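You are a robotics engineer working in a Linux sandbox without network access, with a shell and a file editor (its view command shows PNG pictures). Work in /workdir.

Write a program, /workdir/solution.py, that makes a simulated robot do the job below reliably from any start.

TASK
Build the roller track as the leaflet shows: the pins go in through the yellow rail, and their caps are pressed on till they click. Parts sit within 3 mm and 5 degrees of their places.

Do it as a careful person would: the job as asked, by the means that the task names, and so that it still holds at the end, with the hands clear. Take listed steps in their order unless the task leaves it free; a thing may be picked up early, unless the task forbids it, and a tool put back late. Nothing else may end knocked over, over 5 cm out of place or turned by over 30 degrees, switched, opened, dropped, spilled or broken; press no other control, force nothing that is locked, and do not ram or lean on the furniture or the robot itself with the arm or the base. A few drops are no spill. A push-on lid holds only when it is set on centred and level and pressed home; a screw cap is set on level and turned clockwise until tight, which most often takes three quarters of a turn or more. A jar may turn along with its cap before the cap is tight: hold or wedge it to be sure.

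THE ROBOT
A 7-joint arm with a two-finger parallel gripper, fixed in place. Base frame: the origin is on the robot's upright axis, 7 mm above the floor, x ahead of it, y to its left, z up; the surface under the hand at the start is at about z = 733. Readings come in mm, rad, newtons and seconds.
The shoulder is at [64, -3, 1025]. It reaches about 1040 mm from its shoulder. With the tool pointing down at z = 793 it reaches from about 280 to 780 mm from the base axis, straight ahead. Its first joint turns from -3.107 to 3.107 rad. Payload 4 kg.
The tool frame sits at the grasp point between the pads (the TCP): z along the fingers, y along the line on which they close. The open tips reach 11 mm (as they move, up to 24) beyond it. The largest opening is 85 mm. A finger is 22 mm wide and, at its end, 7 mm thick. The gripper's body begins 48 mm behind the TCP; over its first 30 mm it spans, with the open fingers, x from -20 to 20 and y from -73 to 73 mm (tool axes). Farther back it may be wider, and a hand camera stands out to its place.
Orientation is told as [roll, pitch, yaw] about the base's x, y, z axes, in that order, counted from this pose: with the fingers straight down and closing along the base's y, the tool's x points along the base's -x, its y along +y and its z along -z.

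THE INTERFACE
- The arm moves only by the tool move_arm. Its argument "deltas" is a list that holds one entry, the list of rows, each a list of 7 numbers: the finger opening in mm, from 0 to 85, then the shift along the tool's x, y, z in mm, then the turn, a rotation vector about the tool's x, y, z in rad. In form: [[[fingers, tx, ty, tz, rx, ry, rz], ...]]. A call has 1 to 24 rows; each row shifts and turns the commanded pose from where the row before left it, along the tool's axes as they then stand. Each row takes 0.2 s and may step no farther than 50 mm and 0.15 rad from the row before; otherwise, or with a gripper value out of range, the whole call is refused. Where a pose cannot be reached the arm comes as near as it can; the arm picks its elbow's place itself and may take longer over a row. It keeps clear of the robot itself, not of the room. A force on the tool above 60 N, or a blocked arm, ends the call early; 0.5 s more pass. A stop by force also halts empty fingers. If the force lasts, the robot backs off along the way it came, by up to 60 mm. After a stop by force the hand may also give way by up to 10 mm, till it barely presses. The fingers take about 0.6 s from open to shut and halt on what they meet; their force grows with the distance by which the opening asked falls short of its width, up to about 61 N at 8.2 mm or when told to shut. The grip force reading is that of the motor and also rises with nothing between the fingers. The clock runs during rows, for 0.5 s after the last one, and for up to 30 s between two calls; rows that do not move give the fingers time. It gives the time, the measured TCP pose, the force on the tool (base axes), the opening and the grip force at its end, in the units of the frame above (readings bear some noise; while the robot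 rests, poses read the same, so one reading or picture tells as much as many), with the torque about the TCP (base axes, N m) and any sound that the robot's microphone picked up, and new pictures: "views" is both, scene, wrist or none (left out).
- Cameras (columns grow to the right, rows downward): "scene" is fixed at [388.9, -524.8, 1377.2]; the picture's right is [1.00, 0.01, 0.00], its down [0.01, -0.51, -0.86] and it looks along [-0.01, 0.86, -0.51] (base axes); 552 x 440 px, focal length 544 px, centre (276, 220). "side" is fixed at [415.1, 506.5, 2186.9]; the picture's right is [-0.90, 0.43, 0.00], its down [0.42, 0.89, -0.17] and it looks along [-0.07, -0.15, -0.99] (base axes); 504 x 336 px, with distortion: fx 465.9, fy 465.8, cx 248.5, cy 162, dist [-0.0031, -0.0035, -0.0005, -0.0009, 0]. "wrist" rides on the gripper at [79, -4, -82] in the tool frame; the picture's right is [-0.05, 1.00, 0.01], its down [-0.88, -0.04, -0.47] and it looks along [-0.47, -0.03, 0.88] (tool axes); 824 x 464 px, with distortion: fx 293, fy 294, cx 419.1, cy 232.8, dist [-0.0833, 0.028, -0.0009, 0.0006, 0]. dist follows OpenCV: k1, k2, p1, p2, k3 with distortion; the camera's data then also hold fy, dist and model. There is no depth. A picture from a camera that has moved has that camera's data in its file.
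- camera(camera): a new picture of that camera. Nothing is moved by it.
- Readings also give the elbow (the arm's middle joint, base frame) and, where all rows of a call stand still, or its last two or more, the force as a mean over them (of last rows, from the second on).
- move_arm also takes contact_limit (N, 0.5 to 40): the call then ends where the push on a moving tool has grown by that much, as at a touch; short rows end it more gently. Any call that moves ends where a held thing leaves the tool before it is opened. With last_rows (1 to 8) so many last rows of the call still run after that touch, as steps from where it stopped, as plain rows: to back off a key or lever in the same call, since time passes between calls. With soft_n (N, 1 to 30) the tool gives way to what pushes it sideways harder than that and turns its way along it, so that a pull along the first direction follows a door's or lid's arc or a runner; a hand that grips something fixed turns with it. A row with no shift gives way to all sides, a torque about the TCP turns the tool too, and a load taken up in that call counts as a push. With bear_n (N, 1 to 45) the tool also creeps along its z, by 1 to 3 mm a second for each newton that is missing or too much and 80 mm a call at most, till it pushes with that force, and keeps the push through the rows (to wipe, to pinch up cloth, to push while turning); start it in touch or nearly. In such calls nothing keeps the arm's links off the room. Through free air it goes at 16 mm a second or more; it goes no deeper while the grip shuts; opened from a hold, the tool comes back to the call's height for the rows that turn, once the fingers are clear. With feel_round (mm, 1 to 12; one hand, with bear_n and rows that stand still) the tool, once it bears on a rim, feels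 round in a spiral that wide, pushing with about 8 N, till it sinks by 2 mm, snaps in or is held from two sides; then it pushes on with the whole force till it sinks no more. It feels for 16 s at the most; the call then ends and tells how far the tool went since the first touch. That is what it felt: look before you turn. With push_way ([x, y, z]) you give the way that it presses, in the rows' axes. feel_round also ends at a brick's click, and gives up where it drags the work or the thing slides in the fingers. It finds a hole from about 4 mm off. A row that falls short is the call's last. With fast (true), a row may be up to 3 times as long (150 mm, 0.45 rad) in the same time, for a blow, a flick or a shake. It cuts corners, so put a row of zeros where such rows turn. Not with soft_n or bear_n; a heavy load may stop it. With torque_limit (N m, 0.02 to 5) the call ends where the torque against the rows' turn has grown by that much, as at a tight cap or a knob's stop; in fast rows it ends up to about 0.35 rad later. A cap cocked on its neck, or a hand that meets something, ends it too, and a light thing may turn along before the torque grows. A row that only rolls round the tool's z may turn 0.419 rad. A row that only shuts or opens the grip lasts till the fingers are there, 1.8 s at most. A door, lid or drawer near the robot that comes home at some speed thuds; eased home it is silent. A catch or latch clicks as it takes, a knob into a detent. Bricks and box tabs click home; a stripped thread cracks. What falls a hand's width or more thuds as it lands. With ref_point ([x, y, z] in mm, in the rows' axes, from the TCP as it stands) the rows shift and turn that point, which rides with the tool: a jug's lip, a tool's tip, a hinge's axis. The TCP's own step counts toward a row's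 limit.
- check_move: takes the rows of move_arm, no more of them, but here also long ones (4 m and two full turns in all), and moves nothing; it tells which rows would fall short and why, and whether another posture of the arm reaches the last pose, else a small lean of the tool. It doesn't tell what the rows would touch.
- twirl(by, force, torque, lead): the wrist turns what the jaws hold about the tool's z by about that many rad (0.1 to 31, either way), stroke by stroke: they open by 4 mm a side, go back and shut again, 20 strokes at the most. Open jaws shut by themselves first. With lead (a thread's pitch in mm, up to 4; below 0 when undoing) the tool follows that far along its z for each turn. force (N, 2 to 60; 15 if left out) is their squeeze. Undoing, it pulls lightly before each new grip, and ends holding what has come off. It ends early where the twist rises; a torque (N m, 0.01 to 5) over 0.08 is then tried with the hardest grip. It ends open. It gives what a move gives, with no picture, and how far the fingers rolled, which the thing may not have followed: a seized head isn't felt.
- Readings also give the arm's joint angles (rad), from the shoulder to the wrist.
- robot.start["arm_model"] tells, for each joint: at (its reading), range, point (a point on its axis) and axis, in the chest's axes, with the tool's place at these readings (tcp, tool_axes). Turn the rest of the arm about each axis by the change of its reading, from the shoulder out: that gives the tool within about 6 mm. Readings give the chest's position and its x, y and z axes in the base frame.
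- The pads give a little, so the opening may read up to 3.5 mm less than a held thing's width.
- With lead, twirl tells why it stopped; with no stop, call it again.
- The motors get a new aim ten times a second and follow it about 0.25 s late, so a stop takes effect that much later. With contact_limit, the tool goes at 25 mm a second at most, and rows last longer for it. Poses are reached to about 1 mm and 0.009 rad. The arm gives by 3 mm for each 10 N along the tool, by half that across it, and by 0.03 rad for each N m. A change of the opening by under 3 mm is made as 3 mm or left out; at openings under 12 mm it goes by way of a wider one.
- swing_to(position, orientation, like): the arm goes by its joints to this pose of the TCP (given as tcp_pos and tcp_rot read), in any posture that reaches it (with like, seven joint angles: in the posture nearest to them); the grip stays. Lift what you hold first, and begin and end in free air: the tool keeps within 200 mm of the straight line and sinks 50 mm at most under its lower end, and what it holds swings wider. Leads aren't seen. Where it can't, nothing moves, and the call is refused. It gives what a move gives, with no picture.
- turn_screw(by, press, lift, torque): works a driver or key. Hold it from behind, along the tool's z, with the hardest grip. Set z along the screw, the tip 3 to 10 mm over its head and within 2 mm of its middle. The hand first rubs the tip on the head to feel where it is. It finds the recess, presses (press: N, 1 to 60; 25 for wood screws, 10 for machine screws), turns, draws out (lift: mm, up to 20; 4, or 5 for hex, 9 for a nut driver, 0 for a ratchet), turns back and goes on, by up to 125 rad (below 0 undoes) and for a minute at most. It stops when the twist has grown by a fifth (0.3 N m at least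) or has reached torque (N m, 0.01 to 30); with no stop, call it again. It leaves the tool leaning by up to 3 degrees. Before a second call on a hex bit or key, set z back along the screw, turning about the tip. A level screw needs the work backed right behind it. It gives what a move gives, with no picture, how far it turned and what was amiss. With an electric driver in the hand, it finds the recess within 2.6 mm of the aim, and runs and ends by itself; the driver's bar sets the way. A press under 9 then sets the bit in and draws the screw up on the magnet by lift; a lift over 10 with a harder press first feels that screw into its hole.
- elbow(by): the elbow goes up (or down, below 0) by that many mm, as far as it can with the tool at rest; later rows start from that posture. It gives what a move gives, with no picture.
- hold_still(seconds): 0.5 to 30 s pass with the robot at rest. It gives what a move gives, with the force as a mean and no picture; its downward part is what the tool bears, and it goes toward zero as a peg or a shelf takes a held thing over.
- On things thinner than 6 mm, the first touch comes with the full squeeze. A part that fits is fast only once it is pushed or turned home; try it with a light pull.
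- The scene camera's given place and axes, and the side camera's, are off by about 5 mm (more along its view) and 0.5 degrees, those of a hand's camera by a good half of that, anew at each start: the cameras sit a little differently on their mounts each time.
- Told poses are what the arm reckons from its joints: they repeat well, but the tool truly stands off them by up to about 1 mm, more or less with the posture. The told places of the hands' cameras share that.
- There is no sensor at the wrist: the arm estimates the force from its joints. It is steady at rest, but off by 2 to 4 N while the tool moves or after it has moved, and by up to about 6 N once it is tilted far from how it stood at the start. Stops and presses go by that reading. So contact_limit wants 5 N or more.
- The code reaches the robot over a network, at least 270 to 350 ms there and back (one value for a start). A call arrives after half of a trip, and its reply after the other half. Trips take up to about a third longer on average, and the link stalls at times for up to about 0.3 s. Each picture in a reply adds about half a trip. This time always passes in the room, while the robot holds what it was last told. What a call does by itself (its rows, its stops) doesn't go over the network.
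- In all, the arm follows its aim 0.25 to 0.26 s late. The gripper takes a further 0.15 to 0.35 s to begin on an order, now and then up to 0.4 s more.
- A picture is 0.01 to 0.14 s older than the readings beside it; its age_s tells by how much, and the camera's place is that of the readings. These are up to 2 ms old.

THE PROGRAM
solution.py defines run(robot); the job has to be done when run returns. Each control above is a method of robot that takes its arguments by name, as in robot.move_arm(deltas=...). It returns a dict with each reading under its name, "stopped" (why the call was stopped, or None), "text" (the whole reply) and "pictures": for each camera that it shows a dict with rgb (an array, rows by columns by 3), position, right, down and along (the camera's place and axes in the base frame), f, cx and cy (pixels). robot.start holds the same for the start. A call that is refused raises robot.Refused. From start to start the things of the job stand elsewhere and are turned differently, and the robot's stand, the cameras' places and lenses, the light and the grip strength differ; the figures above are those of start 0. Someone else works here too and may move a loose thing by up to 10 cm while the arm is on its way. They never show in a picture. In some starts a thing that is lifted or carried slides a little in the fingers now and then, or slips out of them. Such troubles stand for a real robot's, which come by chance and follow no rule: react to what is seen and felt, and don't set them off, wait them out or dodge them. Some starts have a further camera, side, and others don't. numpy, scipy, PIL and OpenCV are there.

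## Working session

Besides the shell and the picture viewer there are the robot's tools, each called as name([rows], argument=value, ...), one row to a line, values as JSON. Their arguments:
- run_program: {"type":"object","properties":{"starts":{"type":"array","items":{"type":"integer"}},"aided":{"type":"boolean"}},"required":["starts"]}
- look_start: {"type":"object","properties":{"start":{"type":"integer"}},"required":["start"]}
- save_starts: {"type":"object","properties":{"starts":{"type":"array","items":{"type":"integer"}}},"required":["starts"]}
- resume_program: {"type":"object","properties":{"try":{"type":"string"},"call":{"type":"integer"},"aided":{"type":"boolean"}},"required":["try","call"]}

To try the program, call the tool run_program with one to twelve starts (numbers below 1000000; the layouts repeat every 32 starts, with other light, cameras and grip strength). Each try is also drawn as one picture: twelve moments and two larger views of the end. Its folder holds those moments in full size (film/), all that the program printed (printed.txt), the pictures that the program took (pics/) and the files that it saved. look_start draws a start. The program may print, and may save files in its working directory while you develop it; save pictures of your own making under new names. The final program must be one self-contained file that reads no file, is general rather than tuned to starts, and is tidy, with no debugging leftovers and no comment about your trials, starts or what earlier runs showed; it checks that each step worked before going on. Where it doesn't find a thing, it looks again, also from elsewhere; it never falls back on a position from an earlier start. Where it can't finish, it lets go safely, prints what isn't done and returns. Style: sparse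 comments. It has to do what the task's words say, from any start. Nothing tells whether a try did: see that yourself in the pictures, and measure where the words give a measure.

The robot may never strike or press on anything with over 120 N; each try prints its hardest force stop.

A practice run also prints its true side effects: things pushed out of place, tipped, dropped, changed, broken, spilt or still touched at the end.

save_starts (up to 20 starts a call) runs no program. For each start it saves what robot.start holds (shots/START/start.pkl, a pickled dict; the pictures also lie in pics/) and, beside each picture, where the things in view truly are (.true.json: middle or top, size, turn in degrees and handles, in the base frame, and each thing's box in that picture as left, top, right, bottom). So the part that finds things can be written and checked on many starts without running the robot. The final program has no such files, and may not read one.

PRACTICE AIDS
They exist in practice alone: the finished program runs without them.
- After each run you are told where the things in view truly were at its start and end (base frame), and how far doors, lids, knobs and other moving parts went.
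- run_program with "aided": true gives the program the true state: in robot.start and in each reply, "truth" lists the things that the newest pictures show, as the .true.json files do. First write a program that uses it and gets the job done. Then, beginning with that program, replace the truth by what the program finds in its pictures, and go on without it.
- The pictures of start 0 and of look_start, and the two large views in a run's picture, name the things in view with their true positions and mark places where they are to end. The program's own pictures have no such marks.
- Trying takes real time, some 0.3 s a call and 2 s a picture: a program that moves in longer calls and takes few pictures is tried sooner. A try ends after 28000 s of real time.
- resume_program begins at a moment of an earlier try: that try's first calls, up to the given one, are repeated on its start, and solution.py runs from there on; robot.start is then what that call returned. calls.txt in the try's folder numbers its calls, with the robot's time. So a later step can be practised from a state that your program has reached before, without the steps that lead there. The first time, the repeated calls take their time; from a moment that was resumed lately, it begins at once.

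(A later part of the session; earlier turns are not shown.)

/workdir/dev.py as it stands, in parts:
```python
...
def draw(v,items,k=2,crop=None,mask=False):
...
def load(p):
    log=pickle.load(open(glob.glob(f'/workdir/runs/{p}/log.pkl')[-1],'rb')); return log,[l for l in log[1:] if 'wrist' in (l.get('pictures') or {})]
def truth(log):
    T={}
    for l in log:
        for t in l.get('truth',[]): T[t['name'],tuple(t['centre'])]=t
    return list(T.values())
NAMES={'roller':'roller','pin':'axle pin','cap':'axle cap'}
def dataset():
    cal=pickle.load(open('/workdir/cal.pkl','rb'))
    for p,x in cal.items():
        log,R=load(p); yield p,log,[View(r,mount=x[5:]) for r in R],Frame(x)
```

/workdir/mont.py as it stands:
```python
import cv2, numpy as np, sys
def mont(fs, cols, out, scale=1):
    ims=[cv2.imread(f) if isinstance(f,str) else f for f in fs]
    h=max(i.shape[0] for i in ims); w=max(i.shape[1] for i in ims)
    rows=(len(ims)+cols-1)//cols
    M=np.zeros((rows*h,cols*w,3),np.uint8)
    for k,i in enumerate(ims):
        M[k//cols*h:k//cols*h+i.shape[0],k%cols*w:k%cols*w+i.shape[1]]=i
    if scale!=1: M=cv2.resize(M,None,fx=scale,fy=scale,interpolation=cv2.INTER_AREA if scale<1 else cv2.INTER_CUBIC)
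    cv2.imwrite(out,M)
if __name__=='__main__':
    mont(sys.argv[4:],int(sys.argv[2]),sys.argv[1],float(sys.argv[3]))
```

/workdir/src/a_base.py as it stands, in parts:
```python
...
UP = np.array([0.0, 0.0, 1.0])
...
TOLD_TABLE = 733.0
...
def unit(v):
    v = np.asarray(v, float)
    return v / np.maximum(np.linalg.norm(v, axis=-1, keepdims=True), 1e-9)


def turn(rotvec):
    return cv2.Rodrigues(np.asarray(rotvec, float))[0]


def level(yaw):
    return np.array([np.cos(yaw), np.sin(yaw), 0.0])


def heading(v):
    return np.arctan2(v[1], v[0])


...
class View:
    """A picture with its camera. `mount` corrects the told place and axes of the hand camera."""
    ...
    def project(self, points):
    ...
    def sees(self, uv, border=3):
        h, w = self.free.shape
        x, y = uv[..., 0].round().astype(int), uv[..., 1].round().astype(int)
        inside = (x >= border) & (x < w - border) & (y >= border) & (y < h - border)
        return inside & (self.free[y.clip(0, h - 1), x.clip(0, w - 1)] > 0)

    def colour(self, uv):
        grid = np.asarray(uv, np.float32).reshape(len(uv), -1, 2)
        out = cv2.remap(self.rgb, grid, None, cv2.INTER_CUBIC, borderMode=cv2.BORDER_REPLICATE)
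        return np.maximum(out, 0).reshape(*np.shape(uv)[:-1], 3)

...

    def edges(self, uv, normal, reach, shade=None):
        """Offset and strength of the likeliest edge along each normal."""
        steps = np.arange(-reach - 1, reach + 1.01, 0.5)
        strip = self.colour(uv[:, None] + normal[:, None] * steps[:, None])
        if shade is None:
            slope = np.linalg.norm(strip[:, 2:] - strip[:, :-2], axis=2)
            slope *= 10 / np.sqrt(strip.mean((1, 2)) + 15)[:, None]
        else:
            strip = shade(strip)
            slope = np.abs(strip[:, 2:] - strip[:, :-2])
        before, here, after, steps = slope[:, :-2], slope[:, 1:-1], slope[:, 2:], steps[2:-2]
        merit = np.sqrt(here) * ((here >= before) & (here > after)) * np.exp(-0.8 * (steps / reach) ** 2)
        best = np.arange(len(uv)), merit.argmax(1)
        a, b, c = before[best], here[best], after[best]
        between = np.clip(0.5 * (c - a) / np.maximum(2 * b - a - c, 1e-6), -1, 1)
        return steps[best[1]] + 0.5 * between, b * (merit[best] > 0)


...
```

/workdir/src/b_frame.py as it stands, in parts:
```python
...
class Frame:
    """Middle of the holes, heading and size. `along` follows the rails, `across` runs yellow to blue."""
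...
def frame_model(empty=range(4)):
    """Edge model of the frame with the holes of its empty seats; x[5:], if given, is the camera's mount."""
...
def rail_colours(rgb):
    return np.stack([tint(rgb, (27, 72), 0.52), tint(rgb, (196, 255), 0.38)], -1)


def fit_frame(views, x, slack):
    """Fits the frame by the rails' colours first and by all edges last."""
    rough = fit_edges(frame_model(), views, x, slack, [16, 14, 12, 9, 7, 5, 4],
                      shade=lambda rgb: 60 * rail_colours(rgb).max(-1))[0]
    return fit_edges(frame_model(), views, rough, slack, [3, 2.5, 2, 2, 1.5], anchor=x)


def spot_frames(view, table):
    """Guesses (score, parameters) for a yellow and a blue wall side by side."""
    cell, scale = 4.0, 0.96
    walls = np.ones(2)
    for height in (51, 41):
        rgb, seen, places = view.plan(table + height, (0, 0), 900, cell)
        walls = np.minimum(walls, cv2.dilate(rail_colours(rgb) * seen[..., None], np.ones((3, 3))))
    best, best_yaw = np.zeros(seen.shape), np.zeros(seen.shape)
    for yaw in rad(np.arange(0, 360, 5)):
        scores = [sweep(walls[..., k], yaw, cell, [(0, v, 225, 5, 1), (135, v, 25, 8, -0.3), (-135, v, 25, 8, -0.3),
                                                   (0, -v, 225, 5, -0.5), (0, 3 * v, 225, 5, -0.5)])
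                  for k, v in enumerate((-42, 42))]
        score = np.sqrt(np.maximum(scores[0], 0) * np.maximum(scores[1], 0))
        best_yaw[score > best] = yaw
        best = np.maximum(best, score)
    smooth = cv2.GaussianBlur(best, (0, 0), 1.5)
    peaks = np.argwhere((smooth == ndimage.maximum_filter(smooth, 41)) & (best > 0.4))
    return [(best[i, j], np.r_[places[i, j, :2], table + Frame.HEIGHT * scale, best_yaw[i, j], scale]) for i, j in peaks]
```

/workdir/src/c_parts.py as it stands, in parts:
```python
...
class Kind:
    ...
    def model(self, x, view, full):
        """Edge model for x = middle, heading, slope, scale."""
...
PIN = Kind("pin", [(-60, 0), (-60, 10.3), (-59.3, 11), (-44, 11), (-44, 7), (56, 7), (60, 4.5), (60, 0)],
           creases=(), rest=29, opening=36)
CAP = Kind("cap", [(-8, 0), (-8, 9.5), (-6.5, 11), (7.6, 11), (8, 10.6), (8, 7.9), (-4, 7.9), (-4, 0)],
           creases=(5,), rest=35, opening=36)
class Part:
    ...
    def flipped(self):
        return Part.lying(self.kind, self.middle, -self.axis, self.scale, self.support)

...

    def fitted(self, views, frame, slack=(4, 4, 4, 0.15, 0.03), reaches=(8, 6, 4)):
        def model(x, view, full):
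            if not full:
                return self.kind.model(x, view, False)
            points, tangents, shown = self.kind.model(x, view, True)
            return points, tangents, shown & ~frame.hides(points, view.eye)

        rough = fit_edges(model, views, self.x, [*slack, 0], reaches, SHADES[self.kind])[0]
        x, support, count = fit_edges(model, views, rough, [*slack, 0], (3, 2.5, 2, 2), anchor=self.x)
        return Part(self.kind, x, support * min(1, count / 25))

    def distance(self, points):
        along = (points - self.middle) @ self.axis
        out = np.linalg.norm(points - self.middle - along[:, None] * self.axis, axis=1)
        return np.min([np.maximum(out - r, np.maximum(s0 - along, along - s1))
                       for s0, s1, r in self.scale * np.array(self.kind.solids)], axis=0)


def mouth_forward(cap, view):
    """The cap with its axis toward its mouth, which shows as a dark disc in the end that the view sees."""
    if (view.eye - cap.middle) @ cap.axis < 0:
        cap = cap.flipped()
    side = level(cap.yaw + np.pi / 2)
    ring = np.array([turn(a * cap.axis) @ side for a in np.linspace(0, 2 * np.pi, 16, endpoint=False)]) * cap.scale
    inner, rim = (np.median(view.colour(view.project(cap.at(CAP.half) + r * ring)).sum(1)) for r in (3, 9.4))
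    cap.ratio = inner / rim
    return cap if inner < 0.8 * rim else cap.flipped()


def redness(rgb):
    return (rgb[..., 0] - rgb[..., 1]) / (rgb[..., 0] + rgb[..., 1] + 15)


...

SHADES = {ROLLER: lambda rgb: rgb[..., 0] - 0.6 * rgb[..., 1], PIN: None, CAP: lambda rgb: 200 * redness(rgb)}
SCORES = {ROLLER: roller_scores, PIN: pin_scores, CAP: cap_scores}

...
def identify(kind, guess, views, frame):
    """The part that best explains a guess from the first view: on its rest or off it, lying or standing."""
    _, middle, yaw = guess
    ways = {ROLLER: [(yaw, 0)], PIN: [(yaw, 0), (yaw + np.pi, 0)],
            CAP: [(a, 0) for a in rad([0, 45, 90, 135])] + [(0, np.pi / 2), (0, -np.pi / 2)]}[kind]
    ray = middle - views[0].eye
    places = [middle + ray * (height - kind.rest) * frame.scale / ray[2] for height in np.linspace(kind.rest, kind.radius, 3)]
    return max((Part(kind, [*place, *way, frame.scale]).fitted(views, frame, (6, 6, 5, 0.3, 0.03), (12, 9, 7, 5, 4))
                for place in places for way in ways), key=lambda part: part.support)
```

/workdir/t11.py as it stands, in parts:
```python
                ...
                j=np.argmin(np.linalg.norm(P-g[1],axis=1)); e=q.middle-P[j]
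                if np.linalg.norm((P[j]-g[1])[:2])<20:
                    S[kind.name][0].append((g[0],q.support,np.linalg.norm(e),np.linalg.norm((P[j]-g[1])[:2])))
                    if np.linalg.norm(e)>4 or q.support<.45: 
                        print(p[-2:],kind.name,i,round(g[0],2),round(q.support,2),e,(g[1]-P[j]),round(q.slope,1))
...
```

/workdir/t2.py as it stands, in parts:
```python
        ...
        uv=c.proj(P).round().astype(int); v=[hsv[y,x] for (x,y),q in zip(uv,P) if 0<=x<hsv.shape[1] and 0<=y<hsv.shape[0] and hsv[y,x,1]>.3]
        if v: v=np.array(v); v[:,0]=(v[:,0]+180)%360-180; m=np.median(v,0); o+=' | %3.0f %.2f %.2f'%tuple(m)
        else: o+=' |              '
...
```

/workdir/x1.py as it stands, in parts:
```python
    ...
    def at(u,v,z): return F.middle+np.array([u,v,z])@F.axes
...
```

View /workdir/v/a.png

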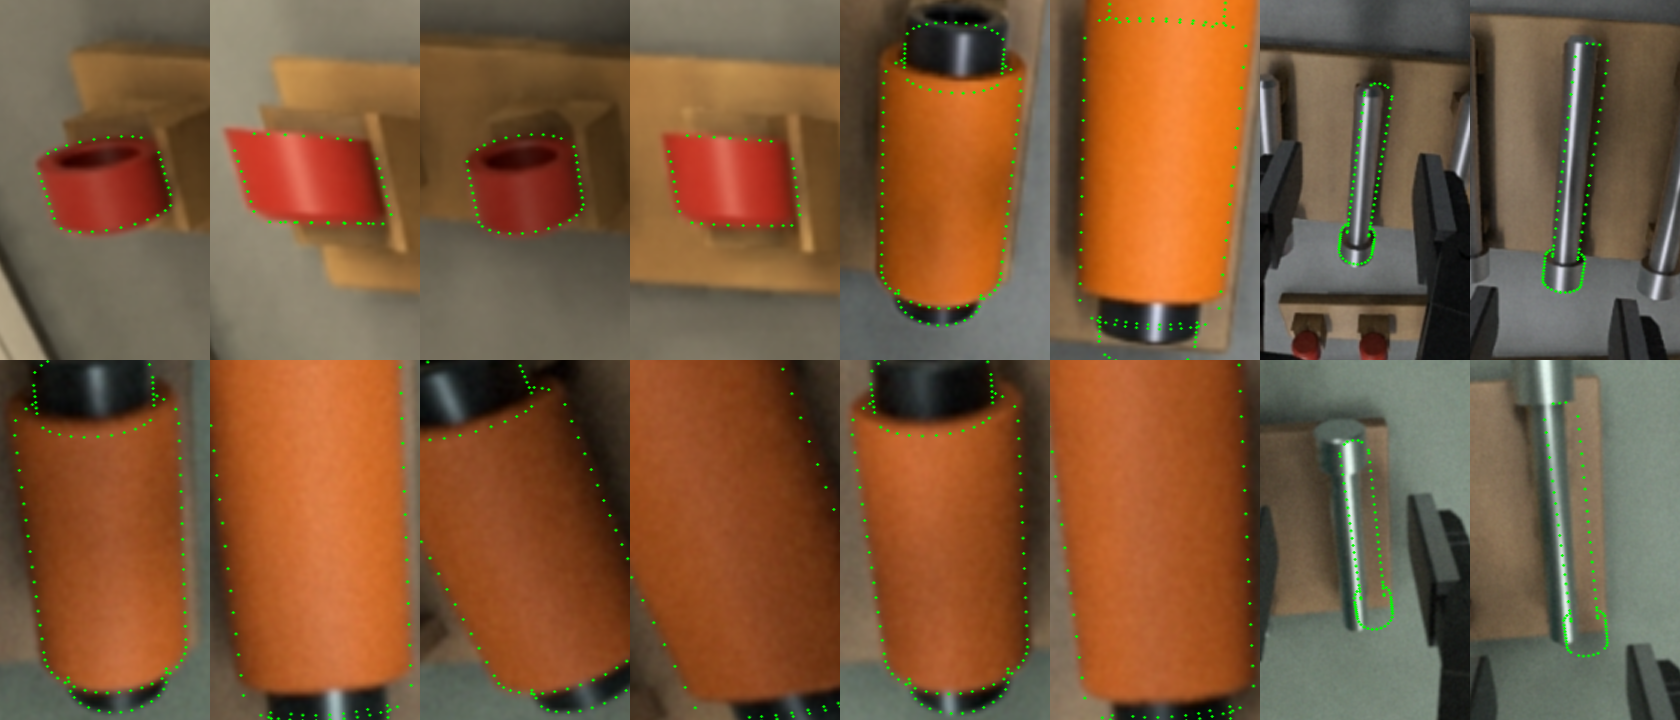

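```bash
cd /workdir && python3 - <<'EOF'
s=open('src/a_base.py').read()
a=s.index('    def edges(')
s=s[:a]+'''    def slopes(self, uv, normal, reach):
        """How fast brightness and colour change along each normal, at every half pixel."""
        strip = self.colour(uv[:, None] + normal[:, None] * np.arange(-reach - 0.5, reach + 0.6, 0.5)[:, None])
        change = strip[:, 2:] - strip[:, :-2]
        hue = np.log(strip + 15)
        hue -= hue.mean(2, keepdims=True)
        return (np.linalg.norm(change, axis=2) / np.sqrt(strip.mean((1, 2)) + 15)[:, None] / 0.6,
                np.linalg.norm(hue[:, 2:] - hue[:, :-2], axis=2) / 0.025)


class Outline:
    """A model's visible edge points at x, how they move with x, and the picture across each of them."""

    def __init__(self, model, views, x, slack, reach):
        self.reach, self.free = reach, np.flatnonzero(slack)
        moves, light, hue = [np.zeros((0, len(self.free)))], [], []
        for view in views:
            points, tangents, shown = model(x, view, True)
            uv = view.project(points)
            shown = shown & view.sees(uv)
            if shown.any():
                uv = uv[shown]
                normal = unit(view.project(points[shown] + 0.2 * tangents[shown]) - uv)[:, ::-1] * [1, -1]
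                nudged = [model(x + nudge, view, False)[shown] for nudge in np.diag(slack)[self.free] * 1e-3]
                moves.append(((view.project(nudged) - uv) * normal).sum(2).T / 1e-3)
                for store, slope in zip((light, hue), view.slopes(uv, normal, reach)):
                    store.append(slope)
        self.moves = np.vstack(moves)
        if light:
            self.light, self.hue = np.vstack(light), np.vstack(hue)

    def search(self, strayed):
        """The step, out of many scattered ones, that puts most points on edges."""
        evidence = sum(share * (slope == ndimage.maximum_filter1d(slope, 5)) * slope ** 2 / (1 + slope ** 2)
                       for share, slope in ((0.4, self.light), (0.6, self.hue)))
        random, rows = np.random.default_rng(0), np.arange(len(evidence))
        best = np.zeros((1, len(self.free)))
        for spread, blur, keep in ((1, 4, 60), (0.35, 3, 30), (0.18, 2, 15), (0.08, 1.5, 1)):
            steps = np.vstack([best, np.resize(best, (1500, len(self.free))) + spread * random.normal(size=(1500, len(self.free)))])
            smooth = np.pad(ndimage.gaussian_filter1d(evidence, blur, mode="constant") * blur * 2.5, ((0, 0), (1, 1)))
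            columns = np.clip(2 * (steps @ self.moves.T + self.reach) + 1.5, 0, smooth.shape[1] - 1).astype(int)
            merit = smooth[rows, columns].mean(1) - 0.004 * ((steps + strayed) ** 2).sum(1)
            best = steps[np.argsort(-merit)[:keep]]
        return best[0]

    def refine(self, strayed):
        """The step toward the nearest edges, and the share of the points that then lie on one."""
        slope = np.hypot(self.light, self.hue)
        before, here, after = slope[:, :-2], slope[:, 1:-1], slope[:, 2:]
        offsets = np.arange(1, slope.shape[1] - 1) / 2 - self.reach
        merit = np.sqrt(here) * ((here >= before) & (here > after)) * np.exp(-0.8 * (offsets / self.reach) ** 2)
        best = np.arange(len(slope)), merit.argmax(1)
        a, b, c = before[best], here[best], after[best]
        offset = offsets[best[1]] + np.clip(0.25 * (c - a) / np.maximum(2 * b - a - c, 1e-6), -0.5, 0.5)
        trust = (merit[best] > 0) * b ** 2 / (1 + b ** 2)
        step = np.zeros(len(self.free))
        for width in np.linspace(0.7, 0.2, 5) * self.reach:
            weighted = self.moves.T * trust / (1 + ((self.moves @ step - offset) / width) ** 2) ** 2
            step = np.linalg.solve(weighted @ self.moves + np.eye(len(step)), weighted @ offset - strayed)
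        return step, np.mean(trust * (np.abs(self.moves @ step - offset) < 0.8))


def fit_edges(model, views, start, slack, searches=()):
    """Moves a model's parameters, each by about its slack, till it lies on the edges in the views.

    Each of the searches scatters them by that share of the slack. Returns them and the share of edges found.
    """
    x, slack, support = np.array(start, float), np.array(slack, float), 0.0
    for share, reach in [(share, 40) for share in searches] + [(1, reach) for reach in (3, 2.5, 2, 2)]:
        outline = Outline(model, views, x, share * slack, reach)
        if len(outline.moves) < 15:
            return x, 0.0
        units = share * slack[outline.free]
        if reach > 3:
            step = outline.search((x - start)[outline.free] / units)
        else:
            step, support = outline.refine((x - start)[outline.free] / units)
        x[outline.free] += step * units
    return x, support
'''
open('src/a_base.py','w').write(s)
s=open('src/c_parts.py').read()
s=s.replace("slack=(4, 4, 4, 0.15, 0.03), reaches=(8, 6, 4)):","slack=(3, 3, 3, 0.05, 0.03), searches=(1,)):")
a=s.index('        rough = fit_edges'); b=s.index('    def distance')
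s=s[:a]+'''        return Part(self.kind, *fit_edges(model, views, self.x, [*slack, 0], searches))

'''+s[b:]
a=s.index('SHADES ='); b=s.index('SCORES =')
s=s[:a]+s[b:]
s=s.replace("(6, 6, 5, 0.3, 0.03), (12, 9, 7, 5, 4))","(5, 5, 3, 3 / kind.half, 0.025), (1, 0.4))")
open('src/c_parts.py','w').write(s)
s=open('src/b_frame.py').read()
a=s.index('def fit_frame'); b=s.index('def spot_frames')
s=s[:a]+s[b:]
open('src/b_frame.py','w').write(s)
EOF
cat > t6.py <<'EOF'
from dev import *
cal={}
for p in sorted(glob.glob('runs/015_*')):
    p=p[5:]
    log,R=load(p); V=[View(r) for r in R]
    t=time.time()
    x=max(spot_frames(V[3],TOLD_TABLE),key=lambda g:g[0])[1]
    x,s0=fit_edges(frame_model(),[V[3]],x,[6,6,10,.04,0],(1,.5,.2))
    x=np.r_[x,np.zeros(6)]
    x,s=fit_edges(frame_model(),V[2:11],x,[3,3,5,.02,.025,2.5,2.5,2.5,.005,.005,.005],(1,.6,.4,.25,.15));print(p,x[:3],round(x[4],4),x[5:8],np.degrees(x[[3,8,9,10]]),round(s0,2),round(s,2),'table',round(Frame(x).table,1),round(time.time()-t,1))
    cal[p]=x
if len(sys.argv)>1: pickle.dump(cal,open('cal.pkl','wb'))
EOF
(python3 t6.py > o1.txt &) ; time python3 t11.py roller pin cap; cat o1.txt
```

```text
34 cap 21 0.34 0.71 [ 2.48 -1.42 -2.9 ] [-2.   3.  -1.9] 0.0
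41 pin 19 0.21 0.73 [ 5.02 -8.77 -7.96] [ 4.   -8.   -0.29] 0.0
41 cap 21 0.33 0.96 [ 1.57  2.06 -3.33] [-4.   -3.    1.45] 0.0
47 roller 13 0.25 0.55 [-0.27  3.48 -2.37] [-4.    6.    0.23] 0.0
47 pin 19 0.21 0.56 [  5.36 -13.23  -7.14] [  4.   -10.     0.51] 0.0
47 cap 23 0.44 0.71 [ 2.46 -2.61 -6.87] [-2.    5.    1.27] 0.0
50 roller 15 0.26 0.65 [ 6.47  1.05 -6.88] [ 6.   -2.   -0.57] -0.0
50 pin 19 0.18 0.62 [-10.68  -0.61  -1.85] [-8.   -2.   -0.42] -0.0
50 cap 23 0.32 0.77 [ 2.31 -2.   -7.29] [-4.    2.    0.45] 0.0
51 cap 23 0.38 0.69 [ 4.16 -4.22 -9.39] [-2.    1.   -0.96] 0.0
51 cap 23 0.36 0.68 [ 6.08 -3.32 -8.19] [-4.    1.   -0.96] -0.0
54 cap 21 0.33 0.81 [-1.96  3.9  -7.61] [ 3.   -3.    1.75] -0.0
54 cap 21 0.32 0.83 [-2.81  1.77 -6.74] [4.   0.   1.75] 0.0
54 cap 21 0.32 0.73 [-0.95  5.68 -6.62] [ 3.   -4.    1.75] 0.0
54 cap 23 0.3 0.7 [ 2.49 -0.76 -6.28] [-2.    0.    1.75] 0.0
56 pin 17 0.13 0.44 [11.26 -7.02 -0.94] [ 13.   -15.     7.12] 0.0
56 cap 21 0.37 0.71 [ -4.94   3.95 -10.  ] [-4.    2.   -1.27] 0.0
56 cap 23 0.3 0.9 [ 1.47  0.79 -3.68] [-4.   -3.   -1.27] 0.0
58 cap 23 0.33 0.81 [ 4.15  0.3  -3.92] [ 9.   -2.   -0.18] -0.0
58 cap 13 0.16 0.73 [-9.87 11.97 -0.98] [-5.    5.1  -0.18] -0.0
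60 pin 17 0.16 0.61 [10.11 -8.24 -0.01] [ 12.   -10.     0.37] 0.0
60 cap 21 0.34 0.72 [-2.26  5.49 -6.69] [ 2.    0.   -0.91] 0.0
62 roller 15 0.27 0.58 [ 3.16  4.76 -6.41] [ 6.   -1.   -0.74] -0.0
62 pin 19 0.22 0.69 [ 1.62 -1.33 -4.89] [ 2.   -6.   -0.43] 0.0
62 cap 23 0.4 0.74 [ 1.92 -1.38 -6.34] [-2.    4.    0.31] 0.0
roller 46 [[0.21, 0.21, 0.26, 0.32], [0.55, 0.58, 0.66, 0.82], [0.28, 0.56, 1.43, 4.01], [4.47, 5.1, 7.21, 8.94]]
  false 20 [[0.14, 0.42, 24.08], [0.14, 0.4, 24.06], [0.12, 0.39, 495.7], [0.12, 0.33, 139.43], [0.22, 0.32, 152.16], [0.25, 0.32, 129.46]]
pin 22 [[0.13, 0.15, 0.21, 0.23], [0.44, 0.56, 0.74, 0.86], [0.5, 0.74, 1.45, 13.29], [2.0, 2.0, 5.66, 15.38]]
  false 10 [[0.17, 0.62, 419.31], [0.12, 0.55, 15.79], [0.13, 0.54, 28.3], [0.12, 0.44, 292.66], [0.11, 0.4, 262.45], [0.12, 0.39, 335.28]]
cap 79 [[0.16, 0.29, 0.35, 0.41], [0.58, 0.63, 0.76, 0.93], [0.26, 0.5, 1.52, 9.12], [0.0, 2.0, 4.24, 6.11]]
  false 16 [[0.12, 0.65, 114.02], [0.22, 0.63, 141.2], [0.15, 0.59, 110.27], [0.19, 0.59, 345.46], [0.17, 0.58, 260.43], [0.19, 0.56, 225.0]]
[0.25 0.27 0.32 0.35 0.36 0.39 0.4  0.41 0.42 0.45 0.46 0.47 0.47 0.49 0.51 0.51 0.51 0.51 0.54 0.55 0.55 0.59 0.6  0.6  0.65 0.69 0.7  0.71 0.71 0.72 0.73 0.75 0.78 0.78 0.78 0.8  0.81 0.86 0.87
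 0.87 0.88 0.89 0.89 0.9  0.9  0.9  0.91 0.93 0.94 0.95 0.96 0.96 0.96 0.97 0.97 0.98 0.98 0.99 0.99 0.99 0.99 1.02 1.02 1.02 1.02 1.02 1.04 1.04 1.04 1.1  1.2 ]
015_start34 [ 571.41 -219.88  788.55] 0.9404 [-0.9   2.81 -2.14] [316.19  -0.04   0.09   0.02] 0.91 0.88 table 745.3 3.9
015_start41 [615.53 227.91 784.11] 0.955 [ 0.71  1.01 -1.82] [40.48 -0.14 -0.27  0.01] 0.96 0.95 table 740.2 3.9
015_start47 [451.61 345.99 785.01] 0.9543 [ 1.62 -0.13  2.23] [46.73  0.02  0.04 -0.11] 0.79 0.67 table 741.1 3.4
015_start50 [461.72 199.33 789.52] 0.9588 [ 0.69  0.75 -0.5 ] [39.43 -0.09 -0.07  0.09] 0.44 0.39 table 745.4 3.8
015_start51 [553.35 153.76 768.15] 0.9314 [ 0.21 -3.31  3.91] [41.26 -0.35 -0.04 -0.16] 0.85 0.47 table 725.3 4.1
015_start54 [451.94 398.58 778.  ] 0.9901 [-0.72  0.85  1.84] [46.52 -0.02 -0.01 -0.09] 0.9 0.92 table 732.5 3.6
015_start56 [472.24 288.05 772.78] 0.927 [-0.12 -1.28  5.3 ] [42.19  0.21  0.08  0.13] 0.8 0.51 table 730.1 3.9
015_start58 [557.47 217.49 785.56] 0.9642 [-1.58 -1.93  0.48] [43.4  -0.28  0.1  -0.07] 0.89 0.87 table 741.2 3.8
015_start60 [500.49 445.49 779.69] 0.9518 [1.62 1.05 0.68] [51.81  0.04 -0.07  0.11] 0.95 0.95 table 735.9 3.4
015_start62 [453.12 450.13 786.01] 0.9529 [ 0.81  0.24 -0.33] [50.59  0.08  0.09 -0.14] 0.91 0.91 table 742.2 4.1
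real	1m36.015s
user	2m31.971s
sys	0m1.131s
```

```bash
cd /workdir && ls src && python3 - <<'EOF'
s=open('src/a_base.py').read()
a=s.index('    def slopes(')
s=s[:a].rstrip()+'''


class Outline:
    """A model's visible edge points at x: how they move with x, and the colours across each of them."""

    def __init__(self, model, views, x, units, reach):
        self.reach, self.offsets = reach, np.arange(-reach, reach + 0.1, 0.5)
        across = np.arange(-reach - 0.5, reach + 0.6, 0.5)[:, None]
        nudges = 1e-3 * np.diag(units)[units > 0]
        moves, strips = [np.zeros((0, len(nudges)))], [np.zeros((0, len(across), 3), np.float32)]
        for view in views:
            points, tangents, shown = model(x, view, True)
            uv = view.project(points)
            shown = shown & view.sees(uv)
            if shown.any():
                uv = uv[shown]
                normal = unit(view.project(points[shown] + 0.2 * tangents[shown]) - uv)[:, ::-1] * [1, -1]
                nudged = [model(x + nudge, view, False)[shown] for nudge in nudges]
                moves.append(((view.project(nudged) - uv) * normal).sum(2).T / 1e-3)
                strips.append(view.colour(uv[:, None] + normal[:, None] * across))
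        self.moves, self.strips = np.vstack(moves), np.vstack(strips)

    @staticmethod
    def change(strips):
        return np.linalg.norm(strips[:, 2:] - strips[:, :-2], axis=2)

    def contrast(self):
        return self.change(self.strips) / (0.6 * np.sqrt(self.strips.mean((1, 2)) + 15))[:, None]

    def search(self, strayed):
        """The step, out of many scattered ones, that puts most points on edges of brightness and of hue."""
        hue = np.log(self.strips + 15)
        slopes = self.contrast(), self.change(hue - hue.mean(2, keepdims=True)) / 0.04
        evidence = sum(share * (slope == ndimage.maximum_filter1d(slope, 7)) * slope ** 2 / (1 + slope ** 2)
                       for share, slope in zip((0.4, 0.6), slopes))
        random, rows, size = np.random.default_rng(0), np.arange(len(evidence)), (1200, len(strayed))
        best = np.zeros((1, len(strayed)))
        for spread, blur, keep in ((1, 4, 60), (0.35, 3, 30), (0.18, 2, 15), (0.08, 2, 1)):
            steps = np.vstack([best, np.resize(best, size) + spread * random.normal(size=size)])
            smooth = np.pad(2.5 * blur * ndimage.gaussian_filter1d(evidence, blur), ((0, 0), (1, 1)))
            columns = np.clip(2 * (steps @ self.moves.T + self.reach) + 1.5, 0, smooth.shape[1] - 1).astype(int)
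            merit = smooth[rows, columns].mean(1) - 0.003 * ((steps + strayed) ** 2).sum(1)
            best = steps[np.argsort(-merit)[:keep]]
        return best[0], merit.max()

    def refine(self, strayed, shade=None):
        """The step toward the nearest edges, and the share of the points that then lie on one."""
        slope = self.contrast() if shade is None else self.change(shade(self.strips)[..., None])
        before, here, after, offsets = slope[:, :-2], slope[:, 1:-1], slope[:, 2:], self.offsets[1:-1]
        merit = np.sqrt(here) * ((here >= before) & (here > after)) * np.exp(-0.8 * (offsets / self.reach) ** 2)
        best = np.arange(len(slope)), merit.argmax(1)
        a, b, c = before[best], here[best], after[best]
        offset = offsets[best[1]] + np.clip(0.25 * (c - a) / np.maximum(2 * b - a - c, 1e-6), -0.5, 0.5)
        trust = (merit[best] > 0) * b ** 2 / (1 + b ** 2)
        step = np.zeros(len(strayed))
        for width in np.linspace(0.7, 0.2, 5) * self.reach:
            weight = trust / (1 + ((self.moves @ step - offset) / width) ** 2) ** 2 / (0.4 * self.reach) ** 2
            weighted = self.moves.T * weight
            step = np.linalg.solve(weighted @ self.moves + np.eye(len(step)), weighted @ offset - strayed)
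        return step, np.mean(trust * (np.abs(self.moves @ step - offset) < 0.8))


def fit_edges(model, views, start, slack, searches=0, shade=None):
    """Moves a model's parameters, each by about its slack, till it lies on the edges in the views.

    It gets near by scattered searches or by the edges of shade(rgb). Also returns the share of edges found.
    """
    x, slack, support = np.array(start, float), np.array(slack, float), 0.0
    stages = [(40, Outline.search, ())] * searches
    if shade is not None:
        stages += [(reach, Outline.refine, (shade,)) for reach in (16, 14, 12, 9, 7, 5, 4)]
    stages += [(reach, Outline.refine, ()) for reach in (3, 2.5, 2, 2)]
    free = slack > 0
    for reach, method, extra in stages:
        outline = Outline(model, views, x, slack, reach)
        if len(outline.moves) < 15:
            return x, 0.0
        step, support = method(outline, (x - start)[free] / slack[free], *extra)
        x[free] += step * slack[free]
    return x, support
'''
open('src/a_base.py','w').write(s)
s=open('src/c_parts.py').read()
s=s.replace("searches=(1,)):","searches=1):").replace("0.025), (1, 0.4))","0.025), 2)")
s=s.replace("[*slack, 0], searches))","[*slack, 0], searches, SHADE.get(self.kind) if searches>1 else None))").replace("SCORES = {","SHADE = {}\nSCORES = {")
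open('src/c_parts.py','w').write(s)
s=open('src/b_frame.py').read()
s=s.replace('''def spot_frames(''','''def rail_shade(rgb):
    return 10 * rail_colours(rgb).max(-1)


def spot_frames(''')
open('src/b_frame.py','w').write(s)
s=open('t6.py').read()
s=s.replace("[6,6,10,.04,0],(1,.5,.2)","[10,10,15,.08,0],0,rail_shade").replace("[3,3,5,.02,.025,2.5,2.5,2.5,.005,.005,.005],(1,.6,.4,.25,.15)","[5,5,8,.03,.04,3,3,3,.006,.006,.006],0,rail_shade")
open('t6.py','w').write(s)
s=open('t11.py').read()
s=s.replace("                if np.linalg.norm((P[j]-g[1])[:2])<20:\n","                if np.linalg.norm((P[j]-g[1])[:2])<20:\n                    if abs((P[j]-v.tcp)@v.tool[:,1])>(75 if kind is PIN else 25): continue\n")
open('t11.py','w').write(s)
EOF
(python3 t6.py > o1.txt &) ; time python3 t11.py roller pin cap; cat o1.txt
```

```text
a_base.py
b_frame.py
c_parts.py
c_tall.py
d_arm.py
41 pin 19 0.21 0.83 [ 1.62 -3.02 -2.6 ] [ 4.   -8.   -0.29] 0.0
47 pin 19 0.21 0.68 [ 1.47 -4.37 -2.49] [  4.   -10.     0.51] 0.0
50 pin 19 0.18 0.6 [-15.47  -1.08  -1.32] [-8.   -2.   -0.42] -0.0
56 pin 17 0.13 0.49 [ -0.59 -37.     6.07] [ 13.   -15.     7.12] 0.0
62 pin 19 0.22 0.66 [ 1.61 -1.4  -5.03] [ 2.   -6.   -0.43] 0.0
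roller 20 [[0.21, 0.22, 0.26, 0.3], [0.63, 0.64, 0.74, 0.83], [0.33, 0.37, 1.04, 3.08], [6.0, 6.0, 7.61, 9.13]]
  false 21 [[0.12, 0.38, 496.16], [0.25, 0.36, 161.15], [0.22, 0.34, 105.67], [0.14, 0.3, 25.8], [0.19, 0.3, 347.44], [0.12, 0.29, 133.5]]
pin 20 [[0.13, 0.15, 0.21, 0.23], [0.49, 0.59, 0.75, 0.85], [0.47, 0.65, 1.48, 16.66], [2.0, 2.0, 5.66, 11.22]]
  false 9 [[0.17, 0.63, 419.22], [0.12, 0.61, 12.69], [0.13, 0.51, 32.4], [0.11, 0.5, 262.33], [0.12, 0.43, 292.82], [0.12, 0.42, 24.26]]
cap 20 [[0.3, 0.32, 0.36, 0.41], [0.74, 0.74, 0.85, 0.9], [0.53, 0.54, 1.08, 3.29], [2.0, 2.0, 3.41, 4.47]]
  false 15 [[0.12, 0.59, 91.49], [0.22, 0.53, 129.92], [0.13, 0.53, 171.63], [0.14, 0.5, 114.5], [0.15, 0.49, 115.82], [0.15, 0.48, 121.48]]
[0.46 0.49 0.5  0.52 0.56 0.57 0.58 0.59 0.74 0.77 0.81 0.85 0.91 0.93 0.95 0.97 0.98 0.99 1.   1.05]
015_start34 [ 571.42 -219.94  788.52] 0.9431 [-0.9   2.57 -2.35] [316.28  -0.09   0.08  -0.03] 0.92 0.87 table 745.1 1.7
015_start41 [615.59 227.92 783.97] 0.9572 [ 0.91  0.7  -1.92] [40.48 -0.19 -0.32 -0.01] 0.96 0.94 table 739.9 1.6
015_start47 [451.85 345.72 784.83] 0.9597 [ 1.54 -0.3   2.01] [46.75 -0.01  0.05 -0.14] 0.95 0.9 table 740.7 1.7
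015_start50 [467.56 204.09 794.25] 0.9786 [3.03 2.24 4.23] [41.11 -0.08  0.03 -0.1 ] 0.49 0.93 table 749.2 2.5
015_start51 [552.78 157.16 778.2 ] 0.924 [ 1.27 -0.72 -3.69] [41.12 -0.26 -0.04 -0.1 ] 0.97 0.95 table 735.7 2.7
015_start54 [451.98 398.59 777.7 ] 0.9927 [-0.72  0.36  2.  ] [46.57 -0.1  -0.03 -0.12] 0.97 0.93 table 732.0 1.9
015_start56 [471.49 291.37 776.  ] 0.9342 [ 1.73 -4.17  0.36] [42.1  -0.05  0.1   0.16] 0.97 0.93 table 733.0 1.6
015_start58 [557.57 217.45 785.46] 0.9688 [-1.53 -2.34  0.08] [43.37 -0.33  0.08 -0.05] 0.98 0.95 table 740.9 2.7
015_start60 [500.54 445.49 779.57] 0.9533 [1.6  0.84 0.72] [51.79  0.01 -0.06  0.13] 0.97 0.94 table 735.7 1.6
015_start62 [453.2  450.17 785.81] 0.9564 [ 0.86 -0.21 -0.62] [50.6   0.03  0.08 -0.13] 0.98 0.93 table 741.8 2.6
real	1m10.576s
user	1m56.617s
sys	0m0.587s
```

```bash
cd /workdir && cat > t12.py <<'EOF'
from dev import *
out=[]
for p,log,V,F in dataset():
    T=truth(log)
    P=np.array([t['centre'] for t in T if t['name']=='axle cap']); P=P[np.argsort(P@F.along)]; yaw=heading(P[-1]-P[0])
    for j,i in ((0,21),(1,23),(1,21),(0,23)):
        v=V[i+1]; q=Part(CAP,np.r_[P[j],yaw+np.pi/2,0,F.scale]).fitted([v,V[i]],F,(1,1,1,.03,.02))
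        if (v.eye-q.middle)@q.axis<0: q=q.flipped()
        side=level(q.yaw+np.pi/2); ring=np.array([turn(a*q.axis)@side for a in np.linspace(0,2*np.pi,16,endpoint=False)])*q.scale
        c=lambda r:v.colour(v.project(q.at(8)+r*ring))[:,0]
        r1=np.median(c(3))/np.median(c(9.4))
        line=v.colour(v.project(q.at(8)+np.linspace(-10,10,21)[:,None]*UP*q.scale))[:,0]
        r2=np.median(line[7:14])/line[18:].max()
        im=draw(v,[],2,(v.project(q.middle),32,32)); cv2.putText(im,'%.2f %.2f'%(r1,r2),(2,124),0,.5,(0,255,0),1); out.append((r1,im))
out.sort(key=lambda a:a[0]); mont([o[1] for o in out],10,'v/a.png')
EOF
python3 t12.py
```

```text
(no output)
```

View /workdir/v/a.png

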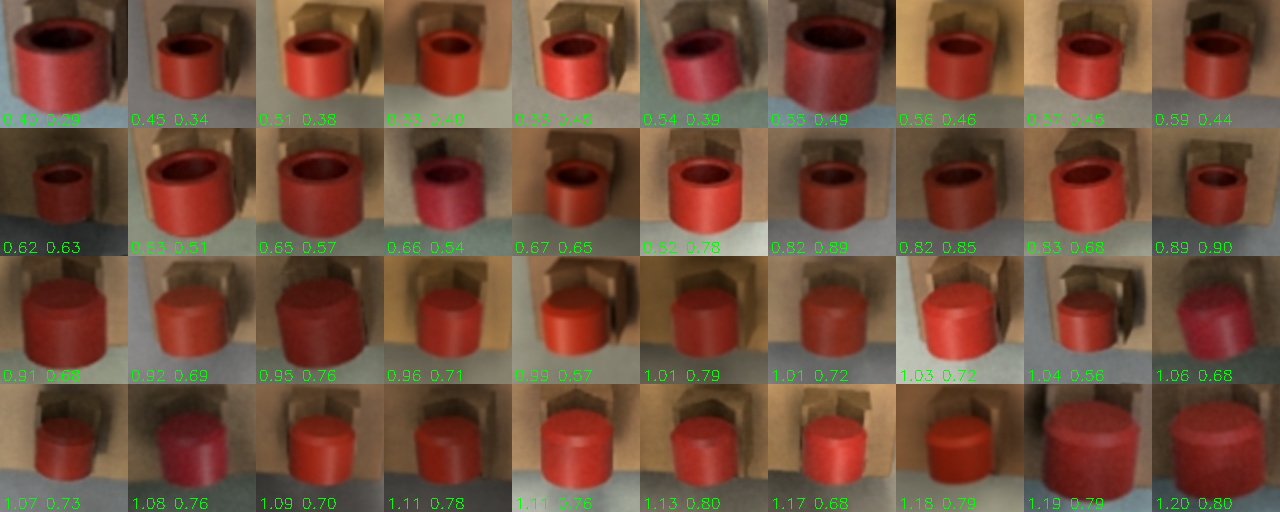

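```bash
cd /workdir && python3 - <<'EOF'
s=open('src/c_parts.py').read()
a=s.index('def mouth_forward'); b=s.index('def redness')
s=s[:a]+'''def pit_depth(cap, view):
    """By what share the middle of the cap's leading end is darker than the rim all round it."""
    side = level(cap.yaw + np.pi / 2)
    a, b = np.mgrid[-14:15, -14:15][..., None] * cap.scale
    rgb = view.colour(view.project(cap.at(CAP.half) + a * side + b * np.cross(cap.axis, side)))
    red = cv2.blur(np.maximum(rgb[..., 0] - 0.7 * rgb[..., 1], 0) + 5, (3, 3))
    rim = np.min([np.rot90(np.maximum.accumulate(np.rot90(red, k)), -k) for k in range(4)], axis=0)
    return np.percentile(1 - (red / rim)[10:19, 10:19], 75)


def mouth_forward(cap, view):
    """The cap with its axis toward its mouth."""
    if (view.eye - cap.middle) @ cap.axis < 0:
        cap = cap.flipped()
    return cap if pit_depth(cap, view) > 0.11 else cap.flipped()


'''+s[b:]
s=s.replace(", searches, SHADE.get(self.kind) if searches>1 else None))",", searches))").replace("SHADE = {}\n","")
open('src/c_parts.py','w').write(s)
s=open('t12.py').read()
s=s.replace("out.append((r1,im))","out.append((r1,im,pit_depth(q,v)))")+"print(np.array([o[2] for o in out]))\n"
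open('t12.py','w').write(s)
EOF
python3 t12.py
```

```text
[0.61 0.5  0.44 0.43 0.36 0.43 0.46 0.34 0.33 0.34 0.34 0.34 0.31 0.27 0.37 0.36 0.35 0.31 0.27 0.27 0.   0.   0.   0.   0.   0.   0.   0.   0.   0.   0.   0.   0.   0.   0.   0.   0.   0.   0.
 0.  ]
```

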